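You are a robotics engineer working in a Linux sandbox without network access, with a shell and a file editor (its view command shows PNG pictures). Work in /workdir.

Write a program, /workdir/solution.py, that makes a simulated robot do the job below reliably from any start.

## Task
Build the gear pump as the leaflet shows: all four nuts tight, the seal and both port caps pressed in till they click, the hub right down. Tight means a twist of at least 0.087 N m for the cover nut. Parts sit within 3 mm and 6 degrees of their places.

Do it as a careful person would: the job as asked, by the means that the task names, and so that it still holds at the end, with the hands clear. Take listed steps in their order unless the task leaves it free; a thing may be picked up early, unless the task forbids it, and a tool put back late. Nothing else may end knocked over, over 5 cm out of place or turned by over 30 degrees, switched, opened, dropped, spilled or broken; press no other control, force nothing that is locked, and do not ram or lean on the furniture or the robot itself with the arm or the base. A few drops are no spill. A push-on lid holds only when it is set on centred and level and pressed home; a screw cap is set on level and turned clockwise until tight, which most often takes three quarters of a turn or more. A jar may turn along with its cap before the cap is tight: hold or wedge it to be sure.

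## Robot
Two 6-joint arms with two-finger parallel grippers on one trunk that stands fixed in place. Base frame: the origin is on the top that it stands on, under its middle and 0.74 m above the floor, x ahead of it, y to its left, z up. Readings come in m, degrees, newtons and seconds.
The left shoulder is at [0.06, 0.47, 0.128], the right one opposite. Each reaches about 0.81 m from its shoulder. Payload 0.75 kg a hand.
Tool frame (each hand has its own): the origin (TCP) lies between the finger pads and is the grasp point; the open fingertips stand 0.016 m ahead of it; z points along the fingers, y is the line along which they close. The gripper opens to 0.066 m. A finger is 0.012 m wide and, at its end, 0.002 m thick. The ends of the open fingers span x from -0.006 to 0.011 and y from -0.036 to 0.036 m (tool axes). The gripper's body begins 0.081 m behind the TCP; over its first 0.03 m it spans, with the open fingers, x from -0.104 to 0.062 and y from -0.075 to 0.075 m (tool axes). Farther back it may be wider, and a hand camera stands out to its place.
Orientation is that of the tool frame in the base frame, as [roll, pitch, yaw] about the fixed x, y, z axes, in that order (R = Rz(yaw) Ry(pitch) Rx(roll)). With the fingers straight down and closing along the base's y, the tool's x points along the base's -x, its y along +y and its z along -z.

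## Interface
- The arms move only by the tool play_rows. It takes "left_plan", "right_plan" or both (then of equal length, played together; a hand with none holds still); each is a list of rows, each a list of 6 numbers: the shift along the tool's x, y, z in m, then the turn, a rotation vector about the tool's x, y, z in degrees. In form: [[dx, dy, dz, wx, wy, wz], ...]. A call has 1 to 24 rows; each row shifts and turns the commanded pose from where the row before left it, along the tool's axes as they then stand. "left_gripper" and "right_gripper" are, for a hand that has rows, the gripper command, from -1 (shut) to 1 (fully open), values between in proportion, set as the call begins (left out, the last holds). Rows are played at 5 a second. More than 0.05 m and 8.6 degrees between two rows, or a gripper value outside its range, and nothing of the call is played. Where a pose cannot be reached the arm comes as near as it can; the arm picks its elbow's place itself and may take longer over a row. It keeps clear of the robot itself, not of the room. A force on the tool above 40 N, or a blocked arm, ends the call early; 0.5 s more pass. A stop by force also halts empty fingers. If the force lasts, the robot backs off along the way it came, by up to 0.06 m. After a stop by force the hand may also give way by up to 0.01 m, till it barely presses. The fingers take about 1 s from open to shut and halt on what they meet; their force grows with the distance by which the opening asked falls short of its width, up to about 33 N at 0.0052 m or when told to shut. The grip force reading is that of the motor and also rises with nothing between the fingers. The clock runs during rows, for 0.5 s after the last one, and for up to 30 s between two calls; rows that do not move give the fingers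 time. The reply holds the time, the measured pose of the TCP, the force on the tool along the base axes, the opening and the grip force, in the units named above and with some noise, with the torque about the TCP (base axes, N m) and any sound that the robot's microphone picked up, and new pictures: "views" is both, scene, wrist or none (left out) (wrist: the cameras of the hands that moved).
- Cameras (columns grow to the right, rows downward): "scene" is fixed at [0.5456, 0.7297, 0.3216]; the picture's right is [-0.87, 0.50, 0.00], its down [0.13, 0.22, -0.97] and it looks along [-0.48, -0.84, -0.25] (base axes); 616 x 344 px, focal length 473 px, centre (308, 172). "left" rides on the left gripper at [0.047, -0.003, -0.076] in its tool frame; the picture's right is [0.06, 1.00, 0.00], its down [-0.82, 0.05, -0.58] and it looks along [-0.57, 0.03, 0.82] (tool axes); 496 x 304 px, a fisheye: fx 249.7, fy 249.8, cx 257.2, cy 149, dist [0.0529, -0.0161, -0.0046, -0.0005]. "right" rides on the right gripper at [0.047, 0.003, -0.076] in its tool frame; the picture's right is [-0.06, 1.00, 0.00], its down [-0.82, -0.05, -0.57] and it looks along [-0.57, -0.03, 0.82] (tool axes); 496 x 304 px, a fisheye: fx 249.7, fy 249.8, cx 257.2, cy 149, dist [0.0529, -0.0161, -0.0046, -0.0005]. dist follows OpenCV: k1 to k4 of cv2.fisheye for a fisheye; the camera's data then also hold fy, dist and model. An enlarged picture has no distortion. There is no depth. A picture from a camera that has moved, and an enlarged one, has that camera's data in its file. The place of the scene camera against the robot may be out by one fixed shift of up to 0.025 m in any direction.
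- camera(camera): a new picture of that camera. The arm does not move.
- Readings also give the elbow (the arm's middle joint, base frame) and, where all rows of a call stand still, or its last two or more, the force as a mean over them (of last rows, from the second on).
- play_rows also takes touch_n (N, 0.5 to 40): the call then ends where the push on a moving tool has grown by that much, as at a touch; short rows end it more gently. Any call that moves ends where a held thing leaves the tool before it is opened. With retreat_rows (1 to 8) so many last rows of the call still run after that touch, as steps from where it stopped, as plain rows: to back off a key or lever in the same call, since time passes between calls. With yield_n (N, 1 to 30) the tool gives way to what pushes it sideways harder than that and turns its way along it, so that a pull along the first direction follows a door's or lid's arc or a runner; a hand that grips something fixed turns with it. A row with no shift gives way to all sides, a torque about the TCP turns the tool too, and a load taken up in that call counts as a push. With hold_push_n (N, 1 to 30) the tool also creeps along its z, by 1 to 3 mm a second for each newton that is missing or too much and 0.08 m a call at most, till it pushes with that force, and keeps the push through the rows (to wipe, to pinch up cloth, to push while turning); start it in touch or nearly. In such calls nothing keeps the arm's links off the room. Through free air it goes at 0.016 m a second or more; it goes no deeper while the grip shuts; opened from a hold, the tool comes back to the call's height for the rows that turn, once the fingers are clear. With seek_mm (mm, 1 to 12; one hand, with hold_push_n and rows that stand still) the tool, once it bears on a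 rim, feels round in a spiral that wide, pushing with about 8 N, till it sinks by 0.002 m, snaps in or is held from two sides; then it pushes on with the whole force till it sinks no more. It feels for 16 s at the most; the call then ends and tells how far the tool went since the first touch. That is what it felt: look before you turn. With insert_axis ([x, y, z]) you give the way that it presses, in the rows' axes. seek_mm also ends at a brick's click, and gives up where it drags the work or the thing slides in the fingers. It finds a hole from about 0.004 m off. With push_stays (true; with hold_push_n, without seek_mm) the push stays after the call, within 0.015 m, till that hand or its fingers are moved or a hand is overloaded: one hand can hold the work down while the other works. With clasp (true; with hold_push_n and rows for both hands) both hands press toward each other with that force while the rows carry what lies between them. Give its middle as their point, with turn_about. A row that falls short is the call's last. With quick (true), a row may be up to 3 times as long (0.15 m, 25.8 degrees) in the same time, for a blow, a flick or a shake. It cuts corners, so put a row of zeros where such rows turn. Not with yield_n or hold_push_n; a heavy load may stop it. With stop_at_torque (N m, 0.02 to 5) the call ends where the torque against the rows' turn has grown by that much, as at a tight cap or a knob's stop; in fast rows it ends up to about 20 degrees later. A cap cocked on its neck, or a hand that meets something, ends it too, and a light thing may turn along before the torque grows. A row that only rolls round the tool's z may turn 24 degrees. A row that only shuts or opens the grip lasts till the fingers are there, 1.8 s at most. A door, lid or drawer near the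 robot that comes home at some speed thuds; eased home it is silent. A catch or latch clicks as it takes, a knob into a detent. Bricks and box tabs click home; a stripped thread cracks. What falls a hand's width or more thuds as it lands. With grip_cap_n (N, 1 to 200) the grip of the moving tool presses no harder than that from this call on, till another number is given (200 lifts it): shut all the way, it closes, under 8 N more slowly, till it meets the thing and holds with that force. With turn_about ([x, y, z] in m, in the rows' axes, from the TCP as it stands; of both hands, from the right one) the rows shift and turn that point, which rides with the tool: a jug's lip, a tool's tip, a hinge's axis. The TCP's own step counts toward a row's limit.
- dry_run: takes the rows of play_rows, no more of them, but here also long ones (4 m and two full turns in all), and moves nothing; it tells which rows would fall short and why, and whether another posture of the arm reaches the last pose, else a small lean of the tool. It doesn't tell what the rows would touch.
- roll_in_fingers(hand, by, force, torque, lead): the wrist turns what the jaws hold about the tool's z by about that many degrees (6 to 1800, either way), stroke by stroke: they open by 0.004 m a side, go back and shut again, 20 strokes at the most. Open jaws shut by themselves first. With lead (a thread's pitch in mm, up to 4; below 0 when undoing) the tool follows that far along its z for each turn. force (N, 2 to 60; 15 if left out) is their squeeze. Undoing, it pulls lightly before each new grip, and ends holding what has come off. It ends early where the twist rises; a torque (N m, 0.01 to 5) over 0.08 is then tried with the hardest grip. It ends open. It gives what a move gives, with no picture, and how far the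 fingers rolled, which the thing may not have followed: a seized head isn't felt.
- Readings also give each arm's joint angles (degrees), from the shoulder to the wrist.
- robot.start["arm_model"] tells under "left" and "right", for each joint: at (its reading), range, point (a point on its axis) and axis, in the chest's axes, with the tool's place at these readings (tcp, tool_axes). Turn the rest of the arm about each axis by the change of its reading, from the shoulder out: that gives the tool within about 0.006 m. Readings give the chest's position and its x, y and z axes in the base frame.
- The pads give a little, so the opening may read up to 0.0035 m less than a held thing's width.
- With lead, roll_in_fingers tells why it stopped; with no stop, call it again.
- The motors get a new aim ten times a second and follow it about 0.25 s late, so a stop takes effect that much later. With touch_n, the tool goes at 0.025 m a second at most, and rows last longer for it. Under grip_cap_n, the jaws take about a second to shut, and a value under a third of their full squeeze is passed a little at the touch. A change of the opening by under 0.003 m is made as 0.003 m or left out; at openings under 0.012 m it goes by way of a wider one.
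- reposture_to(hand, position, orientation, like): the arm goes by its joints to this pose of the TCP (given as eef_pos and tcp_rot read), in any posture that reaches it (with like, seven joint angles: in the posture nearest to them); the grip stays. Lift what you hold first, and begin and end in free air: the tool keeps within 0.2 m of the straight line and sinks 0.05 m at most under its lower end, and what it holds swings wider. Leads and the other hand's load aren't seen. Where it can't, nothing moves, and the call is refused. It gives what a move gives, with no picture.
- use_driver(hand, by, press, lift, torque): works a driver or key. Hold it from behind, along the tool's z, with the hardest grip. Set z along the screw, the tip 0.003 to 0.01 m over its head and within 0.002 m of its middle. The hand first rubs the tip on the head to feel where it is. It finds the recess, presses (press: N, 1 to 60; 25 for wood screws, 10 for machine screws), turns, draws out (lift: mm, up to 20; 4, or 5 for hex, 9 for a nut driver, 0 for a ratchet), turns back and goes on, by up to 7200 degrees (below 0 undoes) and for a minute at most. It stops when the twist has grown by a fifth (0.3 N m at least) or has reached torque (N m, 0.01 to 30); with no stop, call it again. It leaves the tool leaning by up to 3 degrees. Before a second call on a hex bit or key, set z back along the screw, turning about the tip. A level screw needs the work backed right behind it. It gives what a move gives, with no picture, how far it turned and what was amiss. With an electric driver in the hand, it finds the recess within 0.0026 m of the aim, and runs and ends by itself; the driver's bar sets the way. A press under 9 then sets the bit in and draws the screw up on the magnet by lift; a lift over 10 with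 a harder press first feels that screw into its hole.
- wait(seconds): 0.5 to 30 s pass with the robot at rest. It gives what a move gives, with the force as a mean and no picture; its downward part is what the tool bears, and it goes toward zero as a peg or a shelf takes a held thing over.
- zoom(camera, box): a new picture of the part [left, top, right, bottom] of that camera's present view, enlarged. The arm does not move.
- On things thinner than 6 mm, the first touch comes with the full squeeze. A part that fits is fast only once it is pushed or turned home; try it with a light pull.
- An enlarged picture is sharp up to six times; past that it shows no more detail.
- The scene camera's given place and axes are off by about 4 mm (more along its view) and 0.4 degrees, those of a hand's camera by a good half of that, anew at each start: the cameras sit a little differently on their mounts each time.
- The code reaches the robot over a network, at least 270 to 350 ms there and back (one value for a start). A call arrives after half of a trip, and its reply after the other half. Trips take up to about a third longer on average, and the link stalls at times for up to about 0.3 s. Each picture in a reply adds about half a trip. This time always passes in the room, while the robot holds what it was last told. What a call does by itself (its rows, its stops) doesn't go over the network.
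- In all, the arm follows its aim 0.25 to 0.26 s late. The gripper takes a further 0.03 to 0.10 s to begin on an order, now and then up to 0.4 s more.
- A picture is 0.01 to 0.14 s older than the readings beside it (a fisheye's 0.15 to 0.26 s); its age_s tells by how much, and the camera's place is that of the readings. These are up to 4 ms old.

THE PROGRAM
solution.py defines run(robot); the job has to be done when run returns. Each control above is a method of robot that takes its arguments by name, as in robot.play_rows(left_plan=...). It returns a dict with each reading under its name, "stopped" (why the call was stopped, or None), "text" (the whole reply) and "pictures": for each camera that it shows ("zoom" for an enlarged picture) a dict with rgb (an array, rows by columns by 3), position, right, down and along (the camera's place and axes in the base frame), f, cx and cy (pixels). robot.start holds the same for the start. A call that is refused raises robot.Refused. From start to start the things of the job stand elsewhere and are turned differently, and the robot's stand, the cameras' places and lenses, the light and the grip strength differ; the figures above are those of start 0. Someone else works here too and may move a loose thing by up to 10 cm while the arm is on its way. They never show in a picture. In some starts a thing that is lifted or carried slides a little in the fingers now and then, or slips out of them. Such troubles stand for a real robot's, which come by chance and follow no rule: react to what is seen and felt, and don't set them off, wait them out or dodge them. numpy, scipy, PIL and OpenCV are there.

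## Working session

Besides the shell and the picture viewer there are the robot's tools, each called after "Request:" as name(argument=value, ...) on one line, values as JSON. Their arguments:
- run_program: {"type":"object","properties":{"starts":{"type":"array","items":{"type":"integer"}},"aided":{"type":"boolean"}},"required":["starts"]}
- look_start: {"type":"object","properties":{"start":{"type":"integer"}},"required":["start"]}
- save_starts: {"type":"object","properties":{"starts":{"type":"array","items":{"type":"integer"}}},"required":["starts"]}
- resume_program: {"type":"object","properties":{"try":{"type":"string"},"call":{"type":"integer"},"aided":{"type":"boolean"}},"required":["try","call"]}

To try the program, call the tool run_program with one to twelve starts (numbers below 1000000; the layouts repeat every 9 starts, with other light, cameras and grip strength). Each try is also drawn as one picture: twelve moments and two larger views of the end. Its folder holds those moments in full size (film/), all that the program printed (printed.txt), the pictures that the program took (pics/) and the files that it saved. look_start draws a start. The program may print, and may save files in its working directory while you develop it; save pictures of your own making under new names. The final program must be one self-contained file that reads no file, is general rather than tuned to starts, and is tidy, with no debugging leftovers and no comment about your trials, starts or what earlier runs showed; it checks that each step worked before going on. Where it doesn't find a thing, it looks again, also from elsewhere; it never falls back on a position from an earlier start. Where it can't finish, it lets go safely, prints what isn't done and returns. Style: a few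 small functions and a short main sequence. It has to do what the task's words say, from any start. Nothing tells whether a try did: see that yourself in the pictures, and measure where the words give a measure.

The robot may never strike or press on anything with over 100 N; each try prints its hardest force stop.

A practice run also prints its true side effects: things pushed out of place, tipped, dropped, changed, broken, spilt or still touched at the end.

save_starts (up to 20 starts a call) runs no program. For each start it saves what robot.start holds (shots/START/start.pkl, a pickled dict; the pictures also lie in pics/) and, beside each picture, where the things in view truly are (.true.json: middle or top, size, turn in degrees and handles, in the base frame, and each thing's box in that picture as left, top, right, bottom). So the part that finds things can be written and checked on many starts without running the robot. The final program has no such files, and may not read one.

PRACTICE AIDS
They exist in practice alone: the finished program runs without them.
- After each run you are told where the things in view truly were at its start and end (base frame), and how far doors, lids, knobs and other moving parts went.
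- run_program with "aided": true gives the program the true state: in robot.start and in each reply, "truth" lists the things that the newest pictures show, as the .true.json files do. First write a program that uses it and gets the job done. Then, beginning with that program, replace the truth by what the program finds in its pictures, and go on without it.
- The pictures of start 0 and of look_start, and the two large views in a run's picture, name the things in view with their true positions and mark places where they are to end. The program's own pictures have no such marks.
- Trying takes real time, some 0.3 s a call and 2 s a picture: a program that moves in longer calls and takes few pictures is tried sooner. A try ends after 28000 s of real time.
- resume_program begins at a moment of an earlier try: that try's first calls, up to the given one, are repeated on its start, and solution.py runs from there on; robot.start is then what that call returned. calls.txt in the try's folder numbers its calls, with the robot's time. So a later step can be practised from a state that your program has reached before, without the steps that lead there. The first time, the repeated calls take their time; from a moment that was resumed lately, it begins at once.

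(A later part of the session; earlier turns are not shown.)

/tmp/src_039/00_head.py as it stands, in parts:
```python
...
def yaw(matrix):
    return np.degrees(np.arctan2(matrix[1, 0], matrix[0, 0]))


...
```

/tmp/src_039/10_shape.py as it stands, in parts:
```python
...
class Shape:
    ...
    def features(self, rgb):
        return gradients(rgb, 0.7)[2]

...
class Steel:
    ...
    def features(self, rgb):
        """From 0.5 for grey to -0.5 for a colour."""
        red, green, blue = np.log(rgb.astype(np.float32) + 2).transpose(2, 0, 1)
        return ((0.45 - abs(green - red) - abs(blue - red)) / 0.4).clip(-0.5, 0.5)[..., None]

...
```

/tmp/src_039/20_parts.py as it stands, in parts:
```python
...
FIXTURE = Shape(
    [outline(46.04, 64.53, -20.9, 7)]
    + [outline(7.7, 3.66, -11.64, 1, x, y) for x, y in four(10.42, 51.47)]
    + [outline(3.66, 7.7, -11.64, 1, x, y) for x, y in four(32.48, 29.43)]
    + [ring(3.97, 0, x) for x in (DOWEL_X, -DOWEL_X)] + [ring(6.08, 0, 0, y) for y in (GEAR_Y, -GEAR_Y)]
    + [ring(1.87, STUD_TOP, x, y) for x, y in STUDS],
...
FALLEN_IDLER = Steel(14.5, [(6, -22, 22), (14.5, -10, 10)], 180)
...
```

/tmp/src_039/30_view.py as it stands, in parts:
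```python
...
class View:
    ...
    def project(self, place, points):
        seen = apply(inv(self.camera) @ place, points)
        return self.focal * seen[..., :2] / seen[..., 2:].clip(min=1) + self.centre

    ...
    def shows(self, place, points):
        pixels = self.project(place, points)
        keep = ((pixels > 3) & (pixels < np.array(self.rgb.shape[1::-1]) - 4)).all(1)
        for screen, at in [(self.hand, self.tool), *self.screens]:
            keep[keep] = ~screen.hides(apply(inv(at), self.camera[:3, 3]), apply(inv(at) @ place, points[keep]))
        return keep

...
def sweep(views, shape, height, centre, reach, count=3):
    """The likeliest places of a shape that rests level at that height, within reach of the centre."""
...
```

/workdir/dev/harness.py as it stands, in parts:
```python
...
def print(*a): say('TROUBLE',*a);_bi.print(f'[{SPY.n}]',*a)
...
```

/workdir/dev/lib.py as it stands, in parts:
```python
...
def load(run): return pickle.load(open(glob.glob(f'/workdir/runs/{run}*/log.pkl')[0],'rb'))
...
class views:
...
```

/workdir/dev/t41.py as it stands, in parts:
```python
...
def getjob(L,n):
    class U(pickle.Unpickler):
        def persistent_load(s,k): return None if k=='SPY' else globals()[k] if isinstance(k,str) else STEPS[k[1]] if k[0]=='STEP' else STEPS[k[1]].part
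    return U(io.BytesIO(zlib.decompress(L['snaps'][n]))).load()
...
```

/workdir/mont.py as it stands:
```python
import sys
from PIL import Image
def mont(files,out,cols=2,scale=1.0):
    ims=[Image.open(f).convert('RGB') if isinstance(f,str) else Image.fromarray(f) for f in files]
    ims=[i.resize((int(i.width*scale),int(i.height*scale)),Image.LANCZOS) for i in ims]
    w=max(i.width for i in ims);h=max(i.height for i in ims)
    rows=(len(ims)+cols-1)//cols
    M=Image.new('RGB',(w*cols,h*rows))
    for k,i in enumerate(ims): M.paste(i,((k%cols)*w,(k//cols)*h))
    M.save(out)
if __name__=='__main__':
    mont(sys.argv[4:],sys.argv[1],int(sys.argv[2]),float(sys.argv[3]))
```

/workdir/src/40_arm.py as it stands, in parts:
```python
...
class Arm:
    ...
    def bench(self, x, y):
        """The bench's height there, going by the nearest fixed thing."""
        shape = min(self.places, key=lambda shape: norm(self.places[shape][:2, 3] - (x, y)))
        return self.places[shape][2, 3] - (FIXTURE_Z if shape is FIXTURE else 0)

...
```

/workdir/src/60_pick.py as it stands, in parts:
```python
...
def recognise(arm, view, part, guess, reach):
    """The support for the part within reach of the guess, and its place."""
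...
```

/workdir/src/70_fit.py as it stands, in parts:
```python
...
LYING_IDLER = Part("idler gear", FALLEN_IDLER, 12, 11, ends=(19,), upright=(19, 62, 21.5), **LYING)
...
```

View /tmp/a622.png

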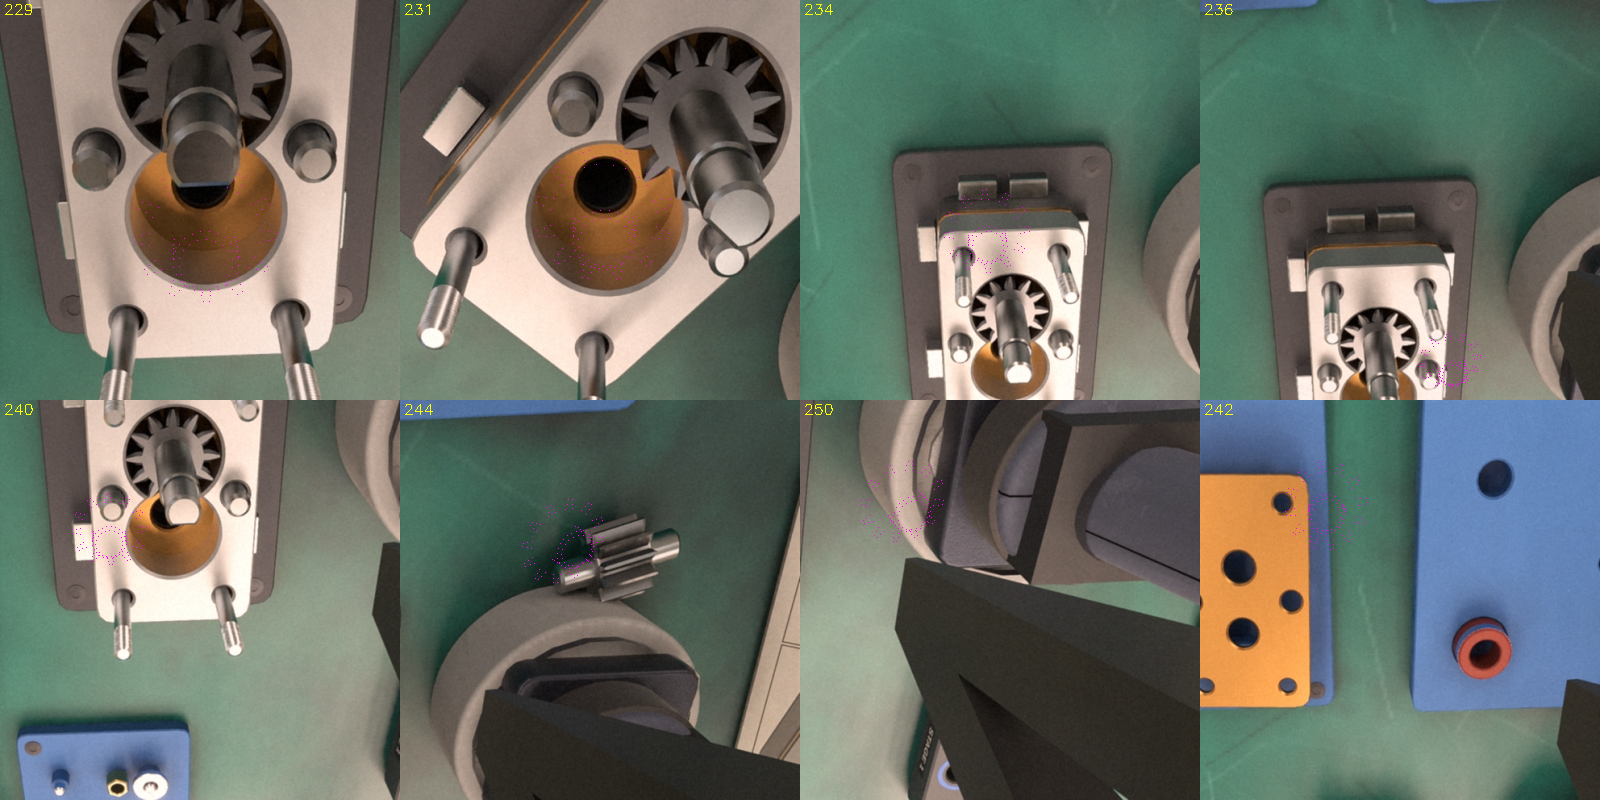

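View /tmp/a619.png

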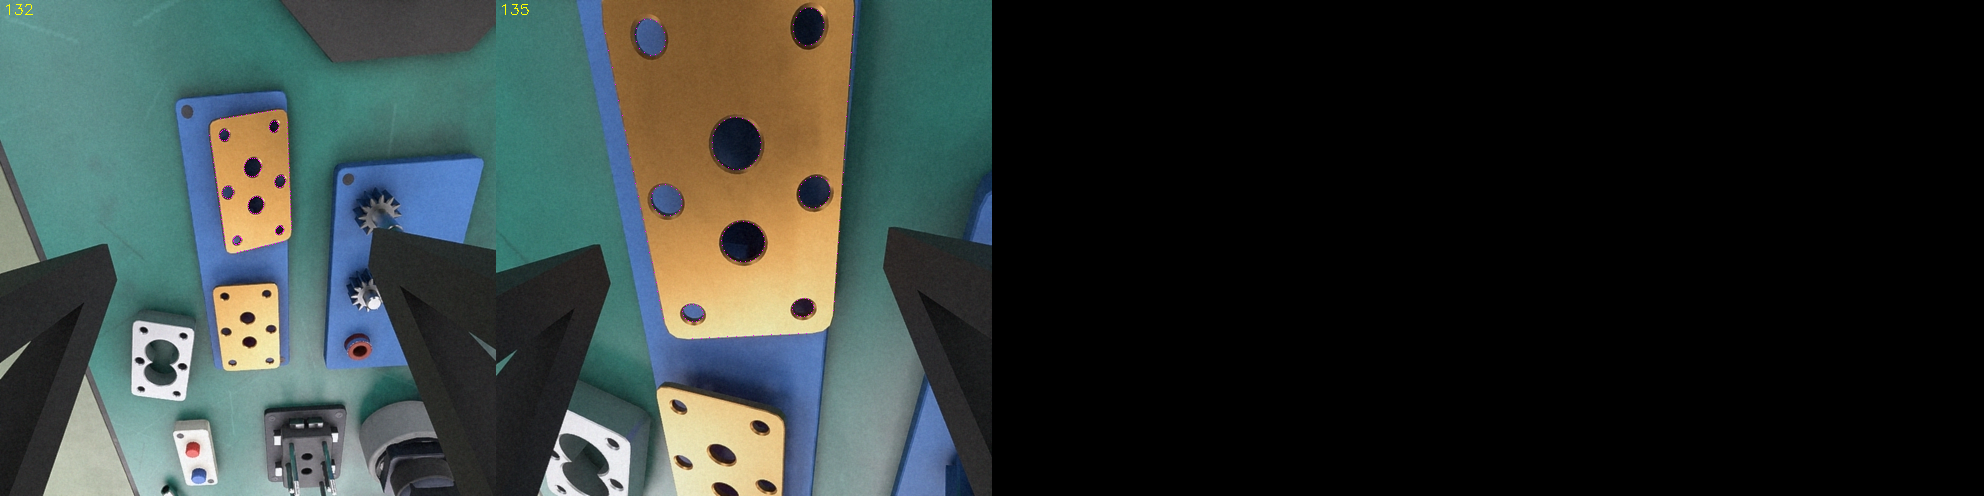

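```bash
cd /workdir; cat dev/t41.py; cat dev/lib.py | head -60; cat src/20_parts*; cat src/50_survey*
```

```text
from lib import *
import io,zlib,re
def getjob(L,n):
    class U(pickle.Unpickler):
        def persistent_load(s,k): return None if k=='SPY' else globals()[k] if isinstance(k,str) else STEPS[k[1]] if k[0]=='STEP' else STEPS[k[1]].part
    return U(io.BytesIO(zlib.decompress(L['snaps'][n]))).load()
if __name__=='__main__':
  for run in sys.argv[1:]:
    L=load(run);ns=sorted(L['snaps']);R={e['n']:e for e in L['log']};looks={e['n']:e for e in L['ev'] if e['ev']=='look'};o=[]
    for k,(a,b) in enumerate(zip(ns,ns[1:]+[10**6])):
        job=getjob(L,a);step=STEPS[k];part=step.part;arm=job.arms[step.side];arm.bumps=[];arm.reaches=lambda *a:True
        c=[e for e in L['ev'] if e['ev']=='fit' and a<e['n']<b and globals()[e['shape']] is part.shape and e['opening']<60 or 0]
        c=[e for e in L['ev'] if e['ev']=='fit' and a<e['n']<b and globals()[e['shape']] is part.shape and (e['opening']<60 or part.large) and not on_fixture(arm,e['place']) and e['tool'][2,3]<130]
        if not c: continue
        e=c[-1] if k!=19 else c[0];l=looks[e['n']];v=View(R[e['n']]['r']['pictures']['zoom'],l['q'],fingers(l['opening'])[1],[]);v.camera,v.tool=l['camera'],l['tool']
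        op=min(part.width + (7 if 9 < part.width < 11 else 12), OPEN);ob=obstacles(job,arm,v,e['place']);t=time.time()
        g=choose_grip(arm,part,e['place'],job.seat(arm,step),op,ob)
        o.append(f"{k}:{g and (g[0],g[1])}{g and round(clearance(grasp(part,e['place'],g),op,ob),1)}"+('' if coloured(v,part,e['place']) else 'COL')+(f' t{time.time()-t:.1f}' if time.time()-t>1 else ''))
    print(run,' '.join(o).replace(', ',','))
"""loads the source pieces for offline work"""
import glob,pickle,sys,os,time
sys.path.insert(0,'/workdir')
from mont import mont
from scipy.optimize import least_squares
for _f in sorted(glob.glob('/workdir/src/[0-9]*.py')): exec(compile(open(_f).read(),_f,'exec'))
np.set_printoptions(precision=2,suppress=True,linewidth=200)
def load(run): return pickle.load(open(glob.glob(f'/workdir/runs/{run}*/log.pkl')[0],'rb'))
def camT(p): return frame([p['right'],p['down'],p['along']],p['position'])
def draw(v,shape,T,sc=1,col=(255,0,255),im=None):
    if im is None: im=cv2.resize(v.rgb,None,fx=sc,fy=sc,interpolation=cv2.INTER_CUBIC)
    for u in (v.project(T,v.visible(shape,T)[:,:3])+.5)*sc-.5:
        x,y=int(round(u[0])),int(round(u[1]));im[y:y+1+(sc>1),x:x+1+(sc>1)]=col
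    return im
def crop(v,im,T,r,sc,size=480,z=0):
    c=(v.project(T,np.array([0,0,z]))+.5)*sc;h=r*v.scale(T)*sc
    M=np.array([[size/2/h,0,size/2-c[0]*size/2/h],[0,size/2/h,size/2-c[1]*size/2/h]]);return cv2.warpAffine(im,M,(size,size),flags=cv2.INTER_CUBIC)
def overlay(v,items,T,r,size=480,z=0,text=''):
    """crop round T with the edge samples drawn afterwards"""
    im=crop(v,v.rgb,T,r,1,size,z);c=v.project(T,np.array([0,0,z]));k=size/2/(r*v.scale(T))
    for (shape,P),col in zip(items,[(255,0,255),(255,255,0),(0,255,255),(255,80,0)]*9):
        for u in (v.project(P,v.visible(shape,P)[:,:3])-c-.5)*k+size/2: cv2.circle(im,(int(round(u[0])),int(round(u[1]))),1,col,-1)
    cv2.putText(im,text,(4,16),0,.5,(255,255,0),1);return im
def bundle(views,Ts,model,par,free,spread,widths=(4,3,2,1.5,1.2,1,1,1,1),prior=1.0):
    par=dict(par);p0=dict(par);Ts=list(Ts);T0=list(Ts);n=len(Ts)
    for w in widths:
        S=model(par);obs=[]
        for v,T in zip(views,Ts):
            eye=apply(inv(T),v.camera[:3,3]);H=S.hulls;S.hulls=[];allr=S.samples(eye);S.hulls=H;vis=v.visible(S,T)
            idx=np.array([np.abs(allr-r).sum(1).argmin() for r in vis]);px,nn=v.normals(T,vis);o,wt=v.offsets(px,nn,w);obs.append((idx,px+o[:,None]*nn,nn,np.sqrt(wt)/w,eye,len(allr),allr))
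        dR=[]
        for k in free:
            d=[]
            for sg in(1e-3,-1e-3):
                S2=model(dict(par,**{k:par[k]+sg}));S2.hulls=[];d=[S2.samples(o[4]) for o in obs]
                if all(len(a)==o[5] for a,o in zip(d,obs)): d=[(a-o[6])[:,:3]/sg for a,o in zip(d,obs)];break
            dR.append(d)
        def f(x):
            r=[]
            for i,(v,T,o) in enumerate(zip(views,Ts,obs)):
                P=o[6][:,:3]+sum(x[6*n+j]*dR[j][i] for j in range(len(free)));TT=T@pose(*x[6*i:6*i+6])
                r+=[((v.project(TT,P[o[0]])-o[1])*o[2]).sum(1)*o[3],unpose(inv(T0[i])@TT)/spread]
            return np.r_[np.concatenate(r),[(par[k]+x[6*n+j]-p0[k])/prior for j,k in enumerate(free)]]
        s=least_squares(f,np.zeros(6*n+len(free)),max_nfev=4)
        for j,k in enumerate(free): par[k]+=s.x[6*n+j]
        Ts=[T@pose(*s.x[6*i:6*i+6]) for i,T in enumerate(Ts)]
    print({k:round(float(par[k]),2) for k in free},'support',[round(v.support(model(par),T),2) for v,T in zip(views,Ts)]);return Ts,par
class views:
    def __init__(s,L): s.R={e['n']:e for e in L['log']};s.E={e['n']:e for e in L['ev'] if e['ev']=='look'};s.C={}
    def __iter__(s): return iter(s.E)
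    def __getitem__(s,n):
        if n not in s.C:
            if len(s.C)>60: s.C.pop(next(iter(s.C)))
            e=s.E[n];v=View(s.R[n]['r']['pictures']['zoom'],e['q'],fingers(e['opening'])[1],[(globals()[k],p) for k,p in e['screens']]);v.camera,v.tool,v.at,v.opening,v.n=e['camera'],e['tool'],e['at'],e['opening'],n;s.C[n]=v
        return s.C[n]
def fits(L,n): return [e for e in L['ev'] if e['ev']=='fit' and e['n']==n]
def sheet(L,ns,cols=4,size=300,out='/tmp/a.png',dots=True):
    V=views(L);ims=[]
    for n in ns:
        v=V[n];im=cv2.resize(v.rgb,(size,size),interpolation=cv2.INTER_AREA);k=size/v.rgb.shape[0]
# ---------------------------------------------------------------- the things of the job

TIP, OPEN = 16.0, 66.0
STUDS = four(18, 37)
DOWEL_X, GEAR_Y, PORT_X, PORT_Y = 20.5, 13.4, 14.1, 12.7
STUD_TOP, SHAFT_TOP = 63.0, 72.0


def slab(height, holes, period=180):
    """One layer of the pump. The holes' dark edges lie at the foot of their chamfers."""
    edges = [outline(28, 47, height - 0.5, 7)] + [ring(3.4, height - 0.8, x, y) for x, y in STUDS]
    return Shape(edges + holes, blocks=[prism(four(28, 47), 0, height - 1)], period=period)


def dowel_holes(z):
    return [ring(4.25, z, x) for x in (DOWEL_X, -DOWEL_X)]


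def teeth(z):
    return [line((*polar(10.2, a + s * 7.5), z - 0.5), (*polar(14.6, a + s * 1.8), z - 0.5), 1.4)
            for a in range(0, 360, 30) for s in (1, -1)]


def hub():
    jaws = [polar(np.array([7.95, 14.45, 14.45, 14.45, 7.95, 7.95]), np.array([-19, -21.5, 0, 21.5, 19, -19]) + a)
            for a in (90, 210, 330)]
    edges = [ring(14.65, 14.1), ring(5.15, 14.5), line((-2.6, 3.8, 14.1), (2.6, 3.8, 14.1), 0.6)]
    return Shape(edges + [path(jaw, 21.8, 1.1) for jaw in jaws], blocks=[prism(jaw, 15, 21) for jaw in jaws])


def fallen_nut():
    """The two upper faces of a nut that lies on its side, with its axis along x."""
    eaves = [(4.9, 7.85), (0, 10.7), (-4.9, 7.85)]
    ends = [line((x, *a), (x, *b), 0.6) for x in (4.15, -4.15) for a, b in zip(eaves, eaves[1:])]
    return Shape(ends + [line((-4, *eave), (4, *eave), 0.6) for eave in eaves], period=180)


def tray(hx, hy, height):
    screws = [ring(4.12, height + 1, s * (hx - 8.1), -s * (hy - 8.2)) for s in (1, -1)]
    return Shape([outline(hx, hy, height, 6)] + screws, period=180)


def cap(radius):
    return Shape([ring(radius, 15.2), ring(radius, 5.1)], [(0, 0, radius, 5.1, 15.2)], period=0)


def finger(opening, side, up):
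    """The corners of one finger's cross-section that far up from its tip, in the tool's frame."""
    inner, outer = opening / 2 - 0.12 + 0.105 * up, opening / 2 + 1.43 + 0.458 * up
    return np.array([(x, side * y, TIP - up) for x in (-1.46 - 0.372 * up, 8.52 + 0.194 * up) for y in (inner, outer)])


def fingers(opening):
    """The fingers as the hand's camera sees them: their bare outline, and as something that blocks the view."""
    edges, blocks = [], []
    for side in (1, -1):
        tip, waist, root = (finger(opening, side, up) for up in (0, 25, 75))
        edges += [line(tip[0], tip[2], 0.8), line(tip[0], waist[0]), line(tip[3], waist[3])]
        blocks.append(np.vstack([tip, root, root + (0, side * 30, 0)]))
    return Shape(edges), Shape(edges, blocks=blocks)


FIXTURE = Shape(
    [outline(46.04, 64.53, -20.9, 7)]
    + [outline(7.7, 3.66, -11.64, 1, x, y) for x, y in four(10.42, 51.47)]
    + [outline(3.66, 7.7, -11.64, 1, x, y) for x, y in four(32.48, 29.43)]
    + [ring(3.97, 0, x) for x in (DOWEL_X, -DOWEL_X)] + [ring(6.08, 0, 0, y) for y in (GEAR_Y, -GEAR_Y)]
    + [ring(1.87, STUD_TOP, x, y) for x, y in STUDS],
    [(x, y, 2.86, 0, STUD_TOP - 1) for x, y in STUDS], [prism(four(28, 47), -20, -0.5)], period=180)
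FIXTURE_Z = 30.0

PLATE = slab(4, dowel_holes(3.2) + [ring(6.3, 3.2, 0, y) for y in (GEAR_Y, -GEAR_Y)])
CASE = slab(20, dowel_holes(19.2) + [ring(15.6, 19.1, 0, s * GEAR_Y, (90 * s - 142, 90 * s + 142)) for s in (1, -1)])
COVER = slab(20, [ring(r, 20, -PORT_X, PORT_Y) for r in (7.3, 9.5)] + [ring(r, 20, PORT_X, PORT_Y) for r in (8.3, 10.5)]
             + [ring(11.3, 19.5, 0, -GEAR_Y)], period=360)
DOWEL = Shape([ring(2.8, 48), ring(4, 46.8), ring(4, 1.2)], [(0, 0, 4, 1.2, 46.8)], period=0)
IDLER = Shape(teeth(34) + [ring(4.9, 46), ring(6, 44.9)], [(0, 0, 6, 34, 45)], period=30)
DRIVE = Shape(teeth(34) + [ring(5, 80.3, arc=(145, 395)), line((-3, 4, 80.3), (3, 4, 80.3), 1), ring(6, 66.3)],
              [(0, 0, 6, 34, 66), (0, 0, 5, 67, 80)])
WASHER = Shape([ring(8.32, 2.8), ring(3.14, 2.6)], period=0)
NUT = Shape([path(polar(5.6, np.arange(0, 361, 60)), 8.5, 1), ring(3.26, 8.8)], period=60)
FALLEN_NUT = fallen_nut()
FALLEN_DOWEL = Steel(4, [(4, -23, 23)], 180)
FALLEN_IDLER = Steel(14.5, [(6, -22, 22), (14.5, -10, 10)], 180)
FALLEN_DRIVE = Steel(14.5, [(5, -22, -8), (6, -8, 57), (14.5, 25, 45)], 360)
RED_CAP, BLUE_CAP = cap(7.82), cap(8.81)
SEAL = Shape([ring(11.04, 15.2), ring(6.33, 15.55)], [(0, 0, 11.04, 6, 15)], period=0)
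HUB, HUB_FLAT = hub(), Shape([line((-2.6, 3.8, 14.1), (2.6, 3.8, 14.1), 0.3)])
SHAFT_END = Shape([line((-3, 4, 14), (3, 4, 14), 0.4), ring(5, 14, arc=(145, 395))])

GEAR_TRAY, NUT_TRAY, CAP_TRAY = tray(51.5, 94.4, 18), tray(41.9, 95, 7.3), tray(20.12, 52.3, 14)
SLOTS = {
    GEAR_TRAY: [(DOWEL, pose(-24.5, -32.25, 4)), (DOWEL, pose(-24.5, 32.25, 4)), (DRIVE, pose(24.5, -64.5, 4)),
                (IDLER, pose(24.5, 0, 4)), (SEAL, pose(24.5, 64.5, 12))],
    NUT_TRAY: [(WASHER, pose(-22, y, 16)) for y in (-69, -23, 23, 69)],
    CAP_TRAY: [(RED_CAP, pose(0, -25, 10)), (BLUE_CAP, pose(0, 25, 10))],
}
PEGS = [(22, y) for y in (-69, -23, 23, 69)]


# ---------------------------------------------------------------- finding the fixed things

LOOSE = [6, 6, 6, 4, 4, 4]
BENCH = [(140, 280), (140, 120), (140, -20), (20, 200), (20, 70), (280, 230), (280, 70), (20, 280), (230, -80)]
TRAYS = {"left": [NUT_TRAY], "right": [GEAR_TRAY, CAP_TRAY]}


def look_down(arm, x, y, radius=230):
    """A picture of the bench round that spot, from high up."""
    arm.travel(downward(np.clip(x, 140, 300), arm.sign * np.clip(arm.sign * y + 50, 30, 330), 220, arm.facing), OPEN)
    return arm.look(pose(x, y), radius)


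def find_fingers(arm, views):
    for view in views:
        shape, bare = fingers(arm.opening)[0], view.hand
        arm.update(view).hand = shape
        place, information = view.fit(shape, view.tool, [4, 4, 4, 0.2, 0.2, 0.2], 4)
        if view.support(shape, place) > 0.75:
            arm.note(view, None, place, information)
        view.hand = bare
    return any(shape is None for _, shape, _, _ in arm.sightings)


def find_fixture(arm, views):
    """Finds the fixture with the arm still uncalibrated, and calibrates on it from close by."""
    fits = []
    for view in views:
        for _, guess in sweep([arm.update(view)], FIXTURE, FIXTURE_Z, view.tool[:2, 3], 200, 2):
            guesses = variants(guess, range(-6, 7, 2), (-8, 0, 8))
            fits.append((*view.search(FIXTURE, guesses, [9, 9, 12, 5, 5, 5], 15), view))
    support, place, view = max(fits, key=first)
    if support < 0.5:
        return False
    arm.note(view, FIXTURE, *view.fit(FIXTURE, place @ pose(wz=wrap(yaw(place), 180) - yaw(place)), LOOSE))
    arm.travel(downward(*arm.places[FIXTURE][:2, 3], SAFE_Z, arm.facing - 40) @ pose(x=25))
    for turn, height in (-40, 82), (40, 78), (0, 78), (0, 40):
        arm.arrive(arm.places[FIXTURE] @ downward(0, 0, height, arm.facing + turn) @ pose(x=20), 3)
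        view = arm.look(arm.places[FIXTURE], 90)
        support, place = view.search(FIXTURE, variants(arm.places[FIXTURE], range(-4, 5, 2), (-4, 0, 4)), LOOSE, 10)
        if support < 0.5:
            return False
        arm.note(view, FIXTURE, *view.fit(FIXTURE, place, LOOSE))
    return True


def find_tray(arm, shape, views):
    """Looks from close by where the tray seems to be, and keeps its place if it is there with its contents."""
    for _, guess in sweep([arm.update(view) for view in views], shape, 0, (130, 170 * arm.sign), 230, 3):
        x, y = guess[:2, 3]
        tool = downward(x, y + arm.sign * (shape.radius - 35), SAFE_Z + 0.3 * shape.radius, arm.facing)
        arm.travel(pose(z=8) @ tool)
        arm.arrive(tool, 3)
        view = arm.look(guess, shape.radius + 25)
        support, place = view.search(shape, variants(guess, np.arange(-4.5, 5, 1.5), (-4, 0, 4)), LOOSE, 10, count=8)
        contents, place = max(((np.mean([view.support(thing, way @ slot) for thing, slot in SLOTS[shape]]), way)
                               for way in variants(place, (0, 180))), key=first)
        if support > 0.5 and contents > 0.2:
            arm.note(view, shape, *view.fit(shape, place, LOOSE))
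            return True
    return False


def survey(arm):
    """Calibrates the arm, and finds the fixture and the trays that it serves."""
    arm.resync()
    views, wanted = [], TRAYS[arm.side]
    for spots in BENCH[:3], BENCH[3:]:
        views += [look_down(arm, x, arm.sign * y) for x, y in spots]
        if find_fingers(arm, views[-len(spots):]) and find_fixture(arm, views):
            wanted = [shape for shape in wanted if not find_tray(arm, shape, views)]
            if not wanted:
                return
    raise Trouble(f"the {arm.side} camera found no fixture or no tray")
```

```bash
cd /workdir; grep -v "search@" runs/041_start625/trace.txt | awk '/GRIP drive gear/{f=1} f' | head -75 | cut -c1-200
```

```text
  GRIP drive gear (270, 0, 0) clear 9.0 cpu 0.07
  183 t432.4 r mv [  70.5 -274.8  108.5] err [0.1 1.  1.6] [ 0.2 -0.1 -0.1] F [1.5, 0.2, 2.9] w 63.6 
  184 look f619
  185 reach True 7 [  70. -274.   51.] q [ 87. -22. 145.   3.  56.   0.]
  GRIP drive gear (270, 0, 0) clear 9.0 cpu 0.12
  186 t435.2 r mv [  70.3 -273.9  100.6] err [-0.7  0.6  1.2] [ 0.3  0.3 -0.1] F [0.1, 0.9, 2.7] w 23.7 
  189 t443.6 r ARR [  70.3 -273.9   86.6] err [-0.7  0.8 -1.3] [0.1 0.  0. ] F [0.4, 0.0, 1.7] w 23.7 
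  190 look f645
  191 t446.0 r mv [  70.5 -274.1   81.2] err [-0.7  0.7 -1.3] [0.2 0.1 0.1] F [0.3, 0.6, 2.3] w 23.7 
  192 t448.1 r mv [  70.5 -274.1   73.7] err [-0.8  1.3 -0.3] [ 0.1  0.  -0.3] F [1.2, 0.4, 2.5] w 23.7 
  193 t450.2 r mv [  70.5 -274.1   66.2] err [-1.   1.4 -0.4] [ 0.1  0.1 -0.3] F [1.6, 1.4, 2.7] w 23.7 
  194 t452.3 r mv [  70.5 -274.1   58.7] err [-1.   0.6 -1.5] [-0.   0.1 -0.1] F [-1.4, 0.7, 2.5] w 23.7 
  195 t454.4 r mv [  70.5 -274.2   51.2] err [-0.9  1.6 -0.5] [ 0.1  0.2 -0.1] F [0.1, 0.7, 2.5] w 23.7 
  196 grip 0.0 -> w 11.1 f 33.0 [  70.2 -272.1   50.3]
  197 t458.9 r mv [  70.5 -274.2   76.2] err [-1.  -0.  -3.3] [0.1 0.  0.2] F [0.1, 1.0, -4.6] w 11.1 
  PICK drive gear True
  198 reach True 8 [122.   4.  67.] q [83. 27. 80.  3. 72. -4.]
  200 t467.5 r mv [121.8   3.8 110.3] err [ 0.2 -0.7 -5. ] [-0.5 -0.1 -0.2] F [-0.4, 0.7, 1.3] w 11.1 
  201 look f473
    fit@201 DRIVE [121.9  -3.2  57.4  -1.5] d [ 0.1 -1.2 -0.9 -1.6 -0.1  0.1] sup 0.19
    fit@201 DRIVE [121.7  -2.5  60.   -3.6] d [-0.1 -0.6 -0.8 -1.  -0.  -2. ] sup 0.15
    fit@201 DRIVE [121.8  -2.3  55.3  -2.7] d [-0.1 -0.3 -0.4 -0.6 -0.  -1.1] sup 0.21
    fit@201 DRIVE [121.8  -3.5  52.5  -2.9] d [-0.  -1.5 -0.7 -1.5 -0.1 -1.3] sup 0.53
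    fit@201 DRIVE [121.9  -2.4  50.7  -2.8] d [ 0.  -0.4 -0.  -0.7 -0.  -1.2] sup 0.52
    fit@201 DRIVE [122.2   4.7  58.9  -0.7] d [0.1 1.5 0.4 1.6 0.1 0.9] sup 0.26
    fit@201 DRIVE [122.    3.6  61.4   0.3] d [0.  0.4 0.6 0.5 0.3 1.9] sup 0.16
    fit@201 DRIVE [122.    3.2  55.4  -0.7] d [-0.1 -0.2 -0.4 -0.1  0.2  0.9] sup 0.22
    fit@201 DRIVE [121.9   2.9  52.3  -2.3] d [-0.1 -0.5 -0.9 -0.4 -0.3 -0.7] sup 0.28
    fit@201 DRIVE [122.    3.1  51.5  -2.4] d [-0.1 -0.1  0.7 -0.6  0.1 -0.8] sup 0.28
    fit@201 DRIVE [121.6  -8.   56.7  -3.2] d [-0.1 -0.4 -2.2 -0.4  0.2 -1.6] sup 0.34
    fit@201 DRIVE [121.4  -7.3  61.   -3.3] d [-0.3  0.  -0.3 -0.2  0.3 -1.7] sup 0.23
    fit@201 DRIVE [121.7  -7.9  55.9  -3.4] d [-0.  -0.5 -0.4 -0.7  0.1 -1.8] sup 0.35
    fit@201 DRIVE [121.7  -6.1  53.6  -3.2] d [-0.   1.3 -0.   1.   0.1 -1.6] sup 0.36
    fit@201 DRIVE [122.   -5.   50.6  -1.1] d [ 0.2  2.5 -0.4  2.3 -0.1  0.5] sup 0.44
    fit@201 DRIVE [122.3   9.   60.2  -2.1] d [ 0.1  1.4  1.2  0.9  0.1 -0.6] sup 0.27
    fit@201 DRIVE [122.3   7.8  61.9  -2.2] d [ 0.2  0.2  0.6  0.1  0.1 -0.6] sup 0.31
    fit@201 DRIVE [122.4   7.6  56.4  -1.3] d [ 0.2 -0.1  0.2 -0.3 -0.   0.3] sup 0.22
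    fit@201 DRIVE [122.5   8.4  54.3  -2.6] d [ 0.3  0.7  0.4  0.3 -0.1 -1. ] sup 0.12
    fit@201 DRIVE [122.1   6.9  50.1  -2.2] d [-0.1 -1.  -1.  -0.6 -0.3 -0.6] sup 0.24
    fit@201 DRIVE [121.3 -11.2  58.9  -3.3] d [-0.3  0.7 -0.6  0.8  0.4 -1.6] sup 0.34
    fit@201 DRIVE [121.2 -13.6  62.1  -3.5] d [-0.3 -1.8 -0.4 -1.9  0.4 -1.8] sup 0.37
    fit@201 DRIVE [121.3 -11.   58.1  -3.3] d [-0.3  0.5  1.   0.6  0.5 -1.7] sup 0.35
    fit@201 DRIVE [121.6  -8.6  54.5  -2.9] d [-0.1  3.1  0.5  3.1  0.3 -1.2] sup 0.38
    fit@201 DRIVE [121.5 -10.7  53.2  -3.6] d [-0.2  0.8  1.2  0.9  0.4 -2. ] sup 0.26
    fit@201 DRIVE [122.4  12.1  60.3  -1.8] d [ 0.1  0.2  0.8 -0.3  0.1 -0.2] sup 0.29
    fit@201 DRIVE [122.4  12.4  62.   -1.5] d [ 0.1  0.2 -0.1  0.1  0.1  0.1] sup 0.26
    fit@201 DRIVE [122.6  13.   57.8  -2.7] d [ 0.3  1.1  0.5  0.8 -0.5 -1. ] sup 0.24
    fit@201 DRIVE [122.8  11.3  54.5  -3.8] d [ 0.5 -0.8  0.2 -0.9 -0.8 -2.1] sup 0.17
    fit@201 DRIVE [122.8  11.9  52.   -3.8] d [ 0.5 -0.2  0.  -0.2 -0.8 -2. ] sup 0.18
    fit@201 DRIVE [121.1 -14.6  61.   -3.6] d [-0.4  1.3  0.5  1.4  0.7 -1.9] sup 0.33
    fit@201 DRIVE [121.  -15.3  63.3  -3.5] d [-0.4  0.6  0.1  0.9  0.6 -1.8] sup 0.34
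    fit@201 DRIVE [121.2 -13.5  58.   -2.5] d [-0.3  2.5  0.3  2.6  0.4 -0.8] sup 0.25
    fit@201 DRIVE [121.2 -14.2  56.1  -2.9] d [-0.3  1.7  0.6  1.6  0.3 -1.2] sup 0.21
    fit@201 DRIVE [121.6 -15.4  54.4  -1.6] d [ 0.1  0.3  1.1  0.3 -0.  -0. ] sup 0.1
  HAND [0.1 1.5 1.3] [ 1.5 -0.   5.7]
  204 t478.8 r ARR [121.7   3.9 106.2] err [ 0.2  0.6 -0.8] [-0.1 -0.2 -0.2] F [0.9, -1.2, 0.0] w 11.1 
  205 t483.5 r mv [121.7   3.9  87.7] err [ 0.2  4.7 10.8] [ 1.3 -0.2 -0.2] F [-0.3, 0.4, 15.1] w 11.1 
  LOWER False 25.26
  206 t486.5 r mv [121.7   3.9 110.2] err [-0.9 -0.6 -3.6] [-0.1 -0.1 -0.1] F [1.1, 2.0, -4.1] w 11.1 
  207 look f473
    fit@207 DRIVE [120.7  -1.9  58.8  -2.8] d [-0.  -1.3 -0.6 -1.8 -0.1 -2.5] sup 0.18
    fit@207 DRIVE [120.8  -0.1  61.2  -2.2] d [ 0.   0.5 -0.8  0.1 -0.1 -2. ] sup 0.17
    fit@207 DRIVE [120.7   1.1  56.7  -2.4] d [-0.   1.6 -0.3  1.5  0.1 -2.2] sup 0.16
    fit@207 DRIVE [120.6  -1.5  54.   -0.7] d [-0.1 -1.1 -0.4 -1.3  0.  -0.4] sup 0.26
    fit@207 DRIVE [120.8  -0.   51.5  -0.8] d [ 0.   0.3 -0.5 -0.3 -0.  -0.5] sup 0.35
    fit@207 DRIVE [120.7   5.7  59.8   1. ] d [-0.   0.9 -0.   0.8  0.1  1.3] sup 0.17
    fit@207 DRIVE [121.    5.1  62.3  -2. ] d [ 0.2  0.4  0.1  0.2 -0.1 -1.8] sup 0.24
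    fit@207 DRIVE [121.2   5.2  56.7  -1.8] d [ 0.4  0.3 -0.5  0.1 -0.2 -1.6] sup 0.26
    fit@207 DRIVE [121.    4.9  55.3   1. ] d [ 0.2  0.   0.6 -0.3 -0.1  1.3] sup 0.23
    fit@207 DRIVE [121.    5.6  52.4  -0.7] d [ 0.2  0.7  0.2  0.5 -0.  -0.5] sup 0.2
    fit@207 DRIVE [120.6  -5.1  59.5  -1.3] d [-0.1  0.8 -0.2  0.7  0.1 -1. ] sup 0.18
    fit@207 DRIVE [120.6  -5.5  63.4  -0.7] d [-0.1  0.4  1.1  0.3  0.1 -0.4] sup 0.19
    fit@207 DRIVE [120.5  -5.1  56.9  -1. ] d [-0.2  0.7 -0.4  0.6  0.2 -0.7] sup 0.25
    fit@207 DRIVE [120.9  -6.   53.8   1.6] d [ 0.2 -0.1 -1.  -0.2 -0.2  1.8] sup 0.33
    fit@207 DRIVE [120.9  -5.4  51.1  -1.3] d [ 0.2  0.4 -1.2  0.4 -0.1 -1.1] sup 0.51
```

```bash
cd /workdir; cat src/30_view* | sed -n 1,160p; cat > dev/t93.py <<'E'
from t41 import *
L=load('041_start622');V=views(L);ns=sorted(L['snaps']);job=getjob(L,ns[5]);arm=job.arms['right'];arm.bumps=[]
v=V[244];print(arm.places[FIXTURE][:3,3])
for rest in (0,6.5,17):
    z=arm.bench(-10,-40)+rest
    for s,g in sweep([v],FALLEN_IDLER,z,(-10,-40),72+14/3,5):
        r=recognise(arm,v,LYING_IDLER,g,5);print(rest,round(s,2),g[:3,3],round(yaw(g)),round(r[0],2))
E
cd dev; python3 t93.py
```

```text
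# ---------------------------------------------------------------- seeing

def sample(image, pixels):
    pixels = pixels.astype(np.float32)
    return cv2.remap(image, pixels[..., 0], pixels[..., 1], cv2.INTER_LINEAR)


def gradients(rgb, blur):
    """The colour gradient's tensor, the level of its noise, and the edges' directions as doubled angles."""
    smooth = cv2.GaussianBlur(16 * np.sqrt(rgb.astype(np.float32)), (0, 0), blur)
    gx, gy = cv2.Sobel(smooth, -1, 1, 0) / 8, cv2.Sobel(smooth, -1, 0, 1) / 8
    xx, xy, yy = (gx * gx).sum(2), (2 * gx * gy).sum(2), (gy * gy).sum(2)
    noise = 1.5 + 4 * float(np.median(xx + yy))
    return np.dstack([xx, xy, yy]), noise, np.dstack([xx - yy, xy]) / (xx + yy + noise)[..., None]


class View:
    """An enlarged picture from a hand's camera, with the camera's pose and what stands in its way."""

    def __init__(self, picture, q, hand, screens):
        self.rgb, self.q, self.hand, self.screens = picture["rgb"], q, hand, list(screens)
        self.tool = self.camera = np.eye(4)
        self.focal, self.centre = picture["f"], np.array([picture["cx"], picture["cy"]]) - 0.5
        self.tensor, self.noise, self.field = gradients(self.rgb, np.clip(self.focal / 900, 0.8, 1.6))

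    def project(self, place, points):
        seen = apply(inv(self.camera) @ place, points)
        return self.focal * seen[..., :2] / seen[..., 2:].clip(min=1) + self.centre

    def scale(self, place):
        """Pixels per mm at that place."""
        return self.focal / max((inv(self.camera) @ place)[2, 3], 30)

    def shows(self, place, points):
        pixels = self.project(place, points)
        keep = ((pixels > 3) & (pixels < np.array(self.rgb.shape[1::-1]) - 4)).all(1)
        for screen, at in [(self.hand, self.tool), *self.screens]:
            keep[keep] = ~screen.hides(apply(inv(at), self.camera[:3, 3]), apply(inv(at) @ place, points[keep]))
        return keep

    def visible(self, shape, place):
        rows = shape.samples(apply(inv(place), self.camera[:3, 3]))
        return rows[self.shows(place, rows[:, :3])]

    def normals(self, place, rows):
        pixels = self.project(place, rows[:, :3])
        along = self.project(place, rows[:, :3] + 0.1 * rows[:, 3:]) - pixels
        return pixels, along[:, ::-1] * (1, -1) / (norm(along, axis=1)[:, None] + 1e-9)

    def support(self, shape, place):
        """How well the picture bears out the shape at that place: about 0 for not at all, up to 1."""
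        rows = self.visible(shape, place)
        if len(rows) < 12:
            return 0.0
        pixels, normal = self.normals(place, rows)
        return float((sample(self.field, pixels[None])[0] * doubled(normal)).sum(1).mean())

    def offsets(self, pixels, normal, width):
        """How far along each normal the picture's edges lie, and how much that counts."""
        steps = np.arange(-2.5 * width - 1, 2.5 * width + 1.01, 0.5)
        tensor = sample(self.tensor, pixels[:, None] + steps[:, None] * normal[:, None])
        across = (tensor * np.c_[normal[:, 0] ** 2, normal.prod(1), normal[:, 1] ** 2][:, None]).sum(2)
        strength = ((2 * across - tensor[..., 0] - tensor[..., 2]).clip(min=0)
                    / (tensor[..., 0] + tensor[..., 2] + self.noise))[:, 1:-1]
        ridge = cv2.blur(np.sqrt(across.clip(min=0)), (3, 1))
        before, here, after = ridge[:, :-2], ridge[:, 1:-1], ridge[:, 2:]
        peak = (here > before) & (here >= after)
        where = steps[1:-1] + peak * 0.25 * (before - after) / (before - 2 * here + after - 1e-9)
        weight = peak * strength * here ** 0.5 * np.exp(-0.5 * (where / width) ** 2)
        total = weight.sum(1) + 1e-9
        return (weight * where).sum(1) / total, total / (total + 0.7)

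    def fit(self, shape, place, spread, slack=1.0, about=None):
        """Fits the shape to the edges within slack mm, and gives its place and the picture's information matrix.

        The spread says how far each of the six numbers may be off, in the shape's own frame or in that of about.
        """
        about = place if about is None else about
        inside = inv(about) @ place
        shift, prior = np.zeros(6), np.diag(1 / np.square(spread, dtype=float))
        information = np.zeros((6, 6))
        for width in np.r_[np.geomspace(max(slack * self.scale(place), 1.2), 1.0, 9), 1.0, 1.0, 1.0]:
            now = about @ pose(*shift)
            rows = self.visible(shape, now @ inside)
            if len(rows) < 12:
                break
            pixels, normal = self.normals(now @ inside, rows)
            offset, weight = self.offsets(pixels, normal, width)
            slopes = np.stack([((self.project(now @ pose(*step) @ inside, rows[:, :3]) - pixels) * normal).sum(1) / 0.01
                               for step in 0.01 * np.eye(6)], 1)
            weighted = slopes.T * weight / (width ** 2 + 3)
            information = weighted @ slopes
            shift += np.linalg.solve(information + prior, weighted @ offset - prior @ shift)
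        return about @ pose(*shift) @ inside, information

    def search(self, shape, guesses, spread, reach, about=None, count=4):
        """Slides each guess by up to reach mm, fits the likeliest, and gives the best one's support and place.

        The guesses slide in the level plane, or in the x-y plane of about.
        """
        step = max(reach / 12, 0.4)
        blurred = cv2.GaussianBlur(self.field, (0, 0), max(0.6 * step * self.scale(guesses[0]), 0.5))
        ticks = np.arange(-reach, reach + 0.01, step)
        shifts = np.array([(x, y, 0) for x in ticks for y in ticks]) @ (np.eye(3) if about is None else about[:3, :3].T)
        leads = []
        for guess in guesses:
            rows = self.visible(shape, guess)
            if len(rows) >= 12:
                rows = rows[np.unique(np.linspace(0, len(rows) - 1, 160).astype(int))]
                pixels = self.project(np.eye(4), shifts[:, None] + apply(guess, rows[:, :3]))
                score = (sample(blurred, pixels) * doubled(self.normals(guess, rows)[1])).sum(2).mean(1)
                leads.append((score.max(), pose(*shifts[score.argmax()]) @ guess))
        places = [self.fit(shape, place, spread, 2 * step, about)[0] for _, place in sorted(leads, key=first)[-count:]]
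        return max([(self.support(shape, place), place) for place in places], key=first, default=(0.0, guesses[0]))


def doubled(normal):
    return np.c_[normal[:, 0] ** 2 - normal[:, 1] ** 2, 2 * normal[:, 0] * normal[:, 1]]


def sweep(views, shape, height, centre, reach, count=3):
    """The likeliest places of a shape that rests level at that height, within reach of the centre."""
    cell = shape.cell
    ticks = np.arange(-reach - shape.radius, reach + shape.radius, cell)
    x, y = np.meshgrid(ticks + centre[0], ticks + centre[1])
    grid = np.dstack([x, y, np.full_like(x, height + shape.face)])
    total, weights = 0, 1e-9
    for view in views:
        shown = view.shows(np.eye(4), grid.reshape(-1, 3)).reshape(grid.shape[:2])
        nearness = 316 / norm(grid - view.camera[:3, 3], axis=2)
        weight = cv2.erode(shown.astype(np.float32), np.ones((5, 5))) * nearness ** 4
        smooth = cv2.GaussianBlur(view.rgb, (0, 0), max(0.4 * cell * view.scale(pose(*centre[:2], height)), 0.3))
        total = total + shape.features(sample(smooth, view.project(np.eye(4), grid))) * weight[..., None]
        weights = weights + weight
    layers = [cv2.GaussianBlur(layer, (0, 0), 0.8) for layer in np.float32(total.transpose(2, 0, 1) / weights)]
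    half = int(shape.radius / cell) + 2
    best, turns = np.full(grid.shape[:2], -1.0), np.zeros(grid.shape[:2])
    for turn in np.arange(0, max(shape.period, 1), 4):
        points, values = shape.template(turn)
        kernel = np.zeros((2 * half + 1, 2 * half + 1, len(layers)), np.float32)
        np.add.at(kernel, tuple(np.rint(points.T[1::-1] / cell).astype(int) + half), values)
        score = sum(cv2.filter2D(layer, -1, kernel[..., k], borderType=cv2.BORDER_CONSTANT)
                    for k, layer in enumerate(layers))
        turns[score > best] = turn
        best = np.maximum(best, score)
    found = []
    for _ in range(count):
        spot = np.unravel_index(best.argmax(), best.shape)
        found.append((best[spot], pose(*grid[spot][:2], height, wz=turns[spot])))
        best[norm(grid - grid[spot], axis=2) < 0.6 * shape.radius] = -1
    return found


[124.57  14.2   28.78]
0 0.32 [ 37.05 -35.95  -1.22] 36 0.32
0 0.3 [ 12.05 -96.95  -1.22] 56 0.35
0 0.3 [ 46.05 -21.95  -1.22] 76 0.33
0 0.25 [ 21.05 -40.95  -1.22] 0 0.28
0 0.24 [56.05 34.05 -1.22] 156 0.1
6.5 0.33 [ 40.05 -36.95   5.28] 40 0.33
6.5 0.3 [ 14.05 -98.95   5.28] 56 0.35
6.5 0.28 [ 49.05 -22.95   5.28] 84 0.33
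6.5 0.25 [ 24.05 -41.95   5.28] 0 0.3
6.5 0.24 [57.05 30.05  5.28] 156 0.11
17 0.34 [ 43.05 -40.95  15.78] 36 0.31
17 0.3 [ 19.05 -99.95  15.78] 56 0.16
17 0.28 [ 52.05 -26.95  15.78] 76 0.33
17 0.24 [ 27.05 -44.95  15.78] 172 0.27
17 0.24 [60.05 24.05 15.78] 156 0.14
```

```bash
cd /workdir; sed -n '/class Steel/,$p' src/10_shape.py; cat > dev/t93.py <<'E'
from t41 import *
L=load('041_start622');V=views(L);ns=sorted(L['snaps']);job=getjob(L,ns[5]);arm=job.arms['right'];arm.bumps=[]
v=V[244]
f=FALLEN_IDLER.features(v.rgb)[...,0]
im=np.hstack([v.rgb,np.repeat((f*255).clip(0,255).astype(np.uint8)[...,None],3,2)])
for x in range(-80,61,20):
  for y in range(-120,41,20):
    u=v.project(np.eye(4),np.array([x,y,14.]));s=v.shows(np.eye(4),np.array([[x,y,14.]]))[0]
    cv2.circle(im,(int(u[0]),int(u[1])),2,(255,255,0) if s else (255,0,0),-1)
    if x%40==0 and y%40==0: cv2.putText(im,f'{x},{y}',(int(u[0]),int(u[1])),0,.35,(255,255,0))
cv2.imwrite('/tmp/a.png',im[...,::-1])
E
cd dev; python3 t93.py
```

```text
class Steel:
    """A bright part on its side: a grey patch on the coloured bench, made of stretches (radius, x0, x1) along x."""
    cell = 1.0
    top = 50.0      # it may lie among things that stand this high

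    def __init__(self, axis_height, stretches, period):
        x, y = np.mgrid[-65:65, -20:20] + 0.5
        patch = np.any([np.hypot(2.5 * (x - x.clip(x0, x1)), y) < 0.9 * r for r, x0, x1 in stretches], 0)
        near = cv2.dilate(np.uint8(patch), np.ones((7, 7))) > 0
        self.points, self.inside = np.dstack([x, y, np.full_like(x, axis_height)])[near], patch[near]
        self.radius = norm(self.points[:, :2], axis=1).max()
        self.face, self.period = axis_height, period

    def features(self, rgb):
        """From 0.5 for grey to -0.5 for a colour."""
        red, green, blue = np.log(rgb.astype(np.float32) + 2).transpose(2, 0, 1)
        return ((0.45 - abs(green - red) - abs(blue - red)) / 0.4).clip(-0.5, 0.5)[..., None]

    def template(self, turn):
        weights = np.where(self.inside, 1 / self.inside.sum(), -1 / (~self.inside).sum())
        return apply(pose(wz=turn), self.points), weights[:, None]
```

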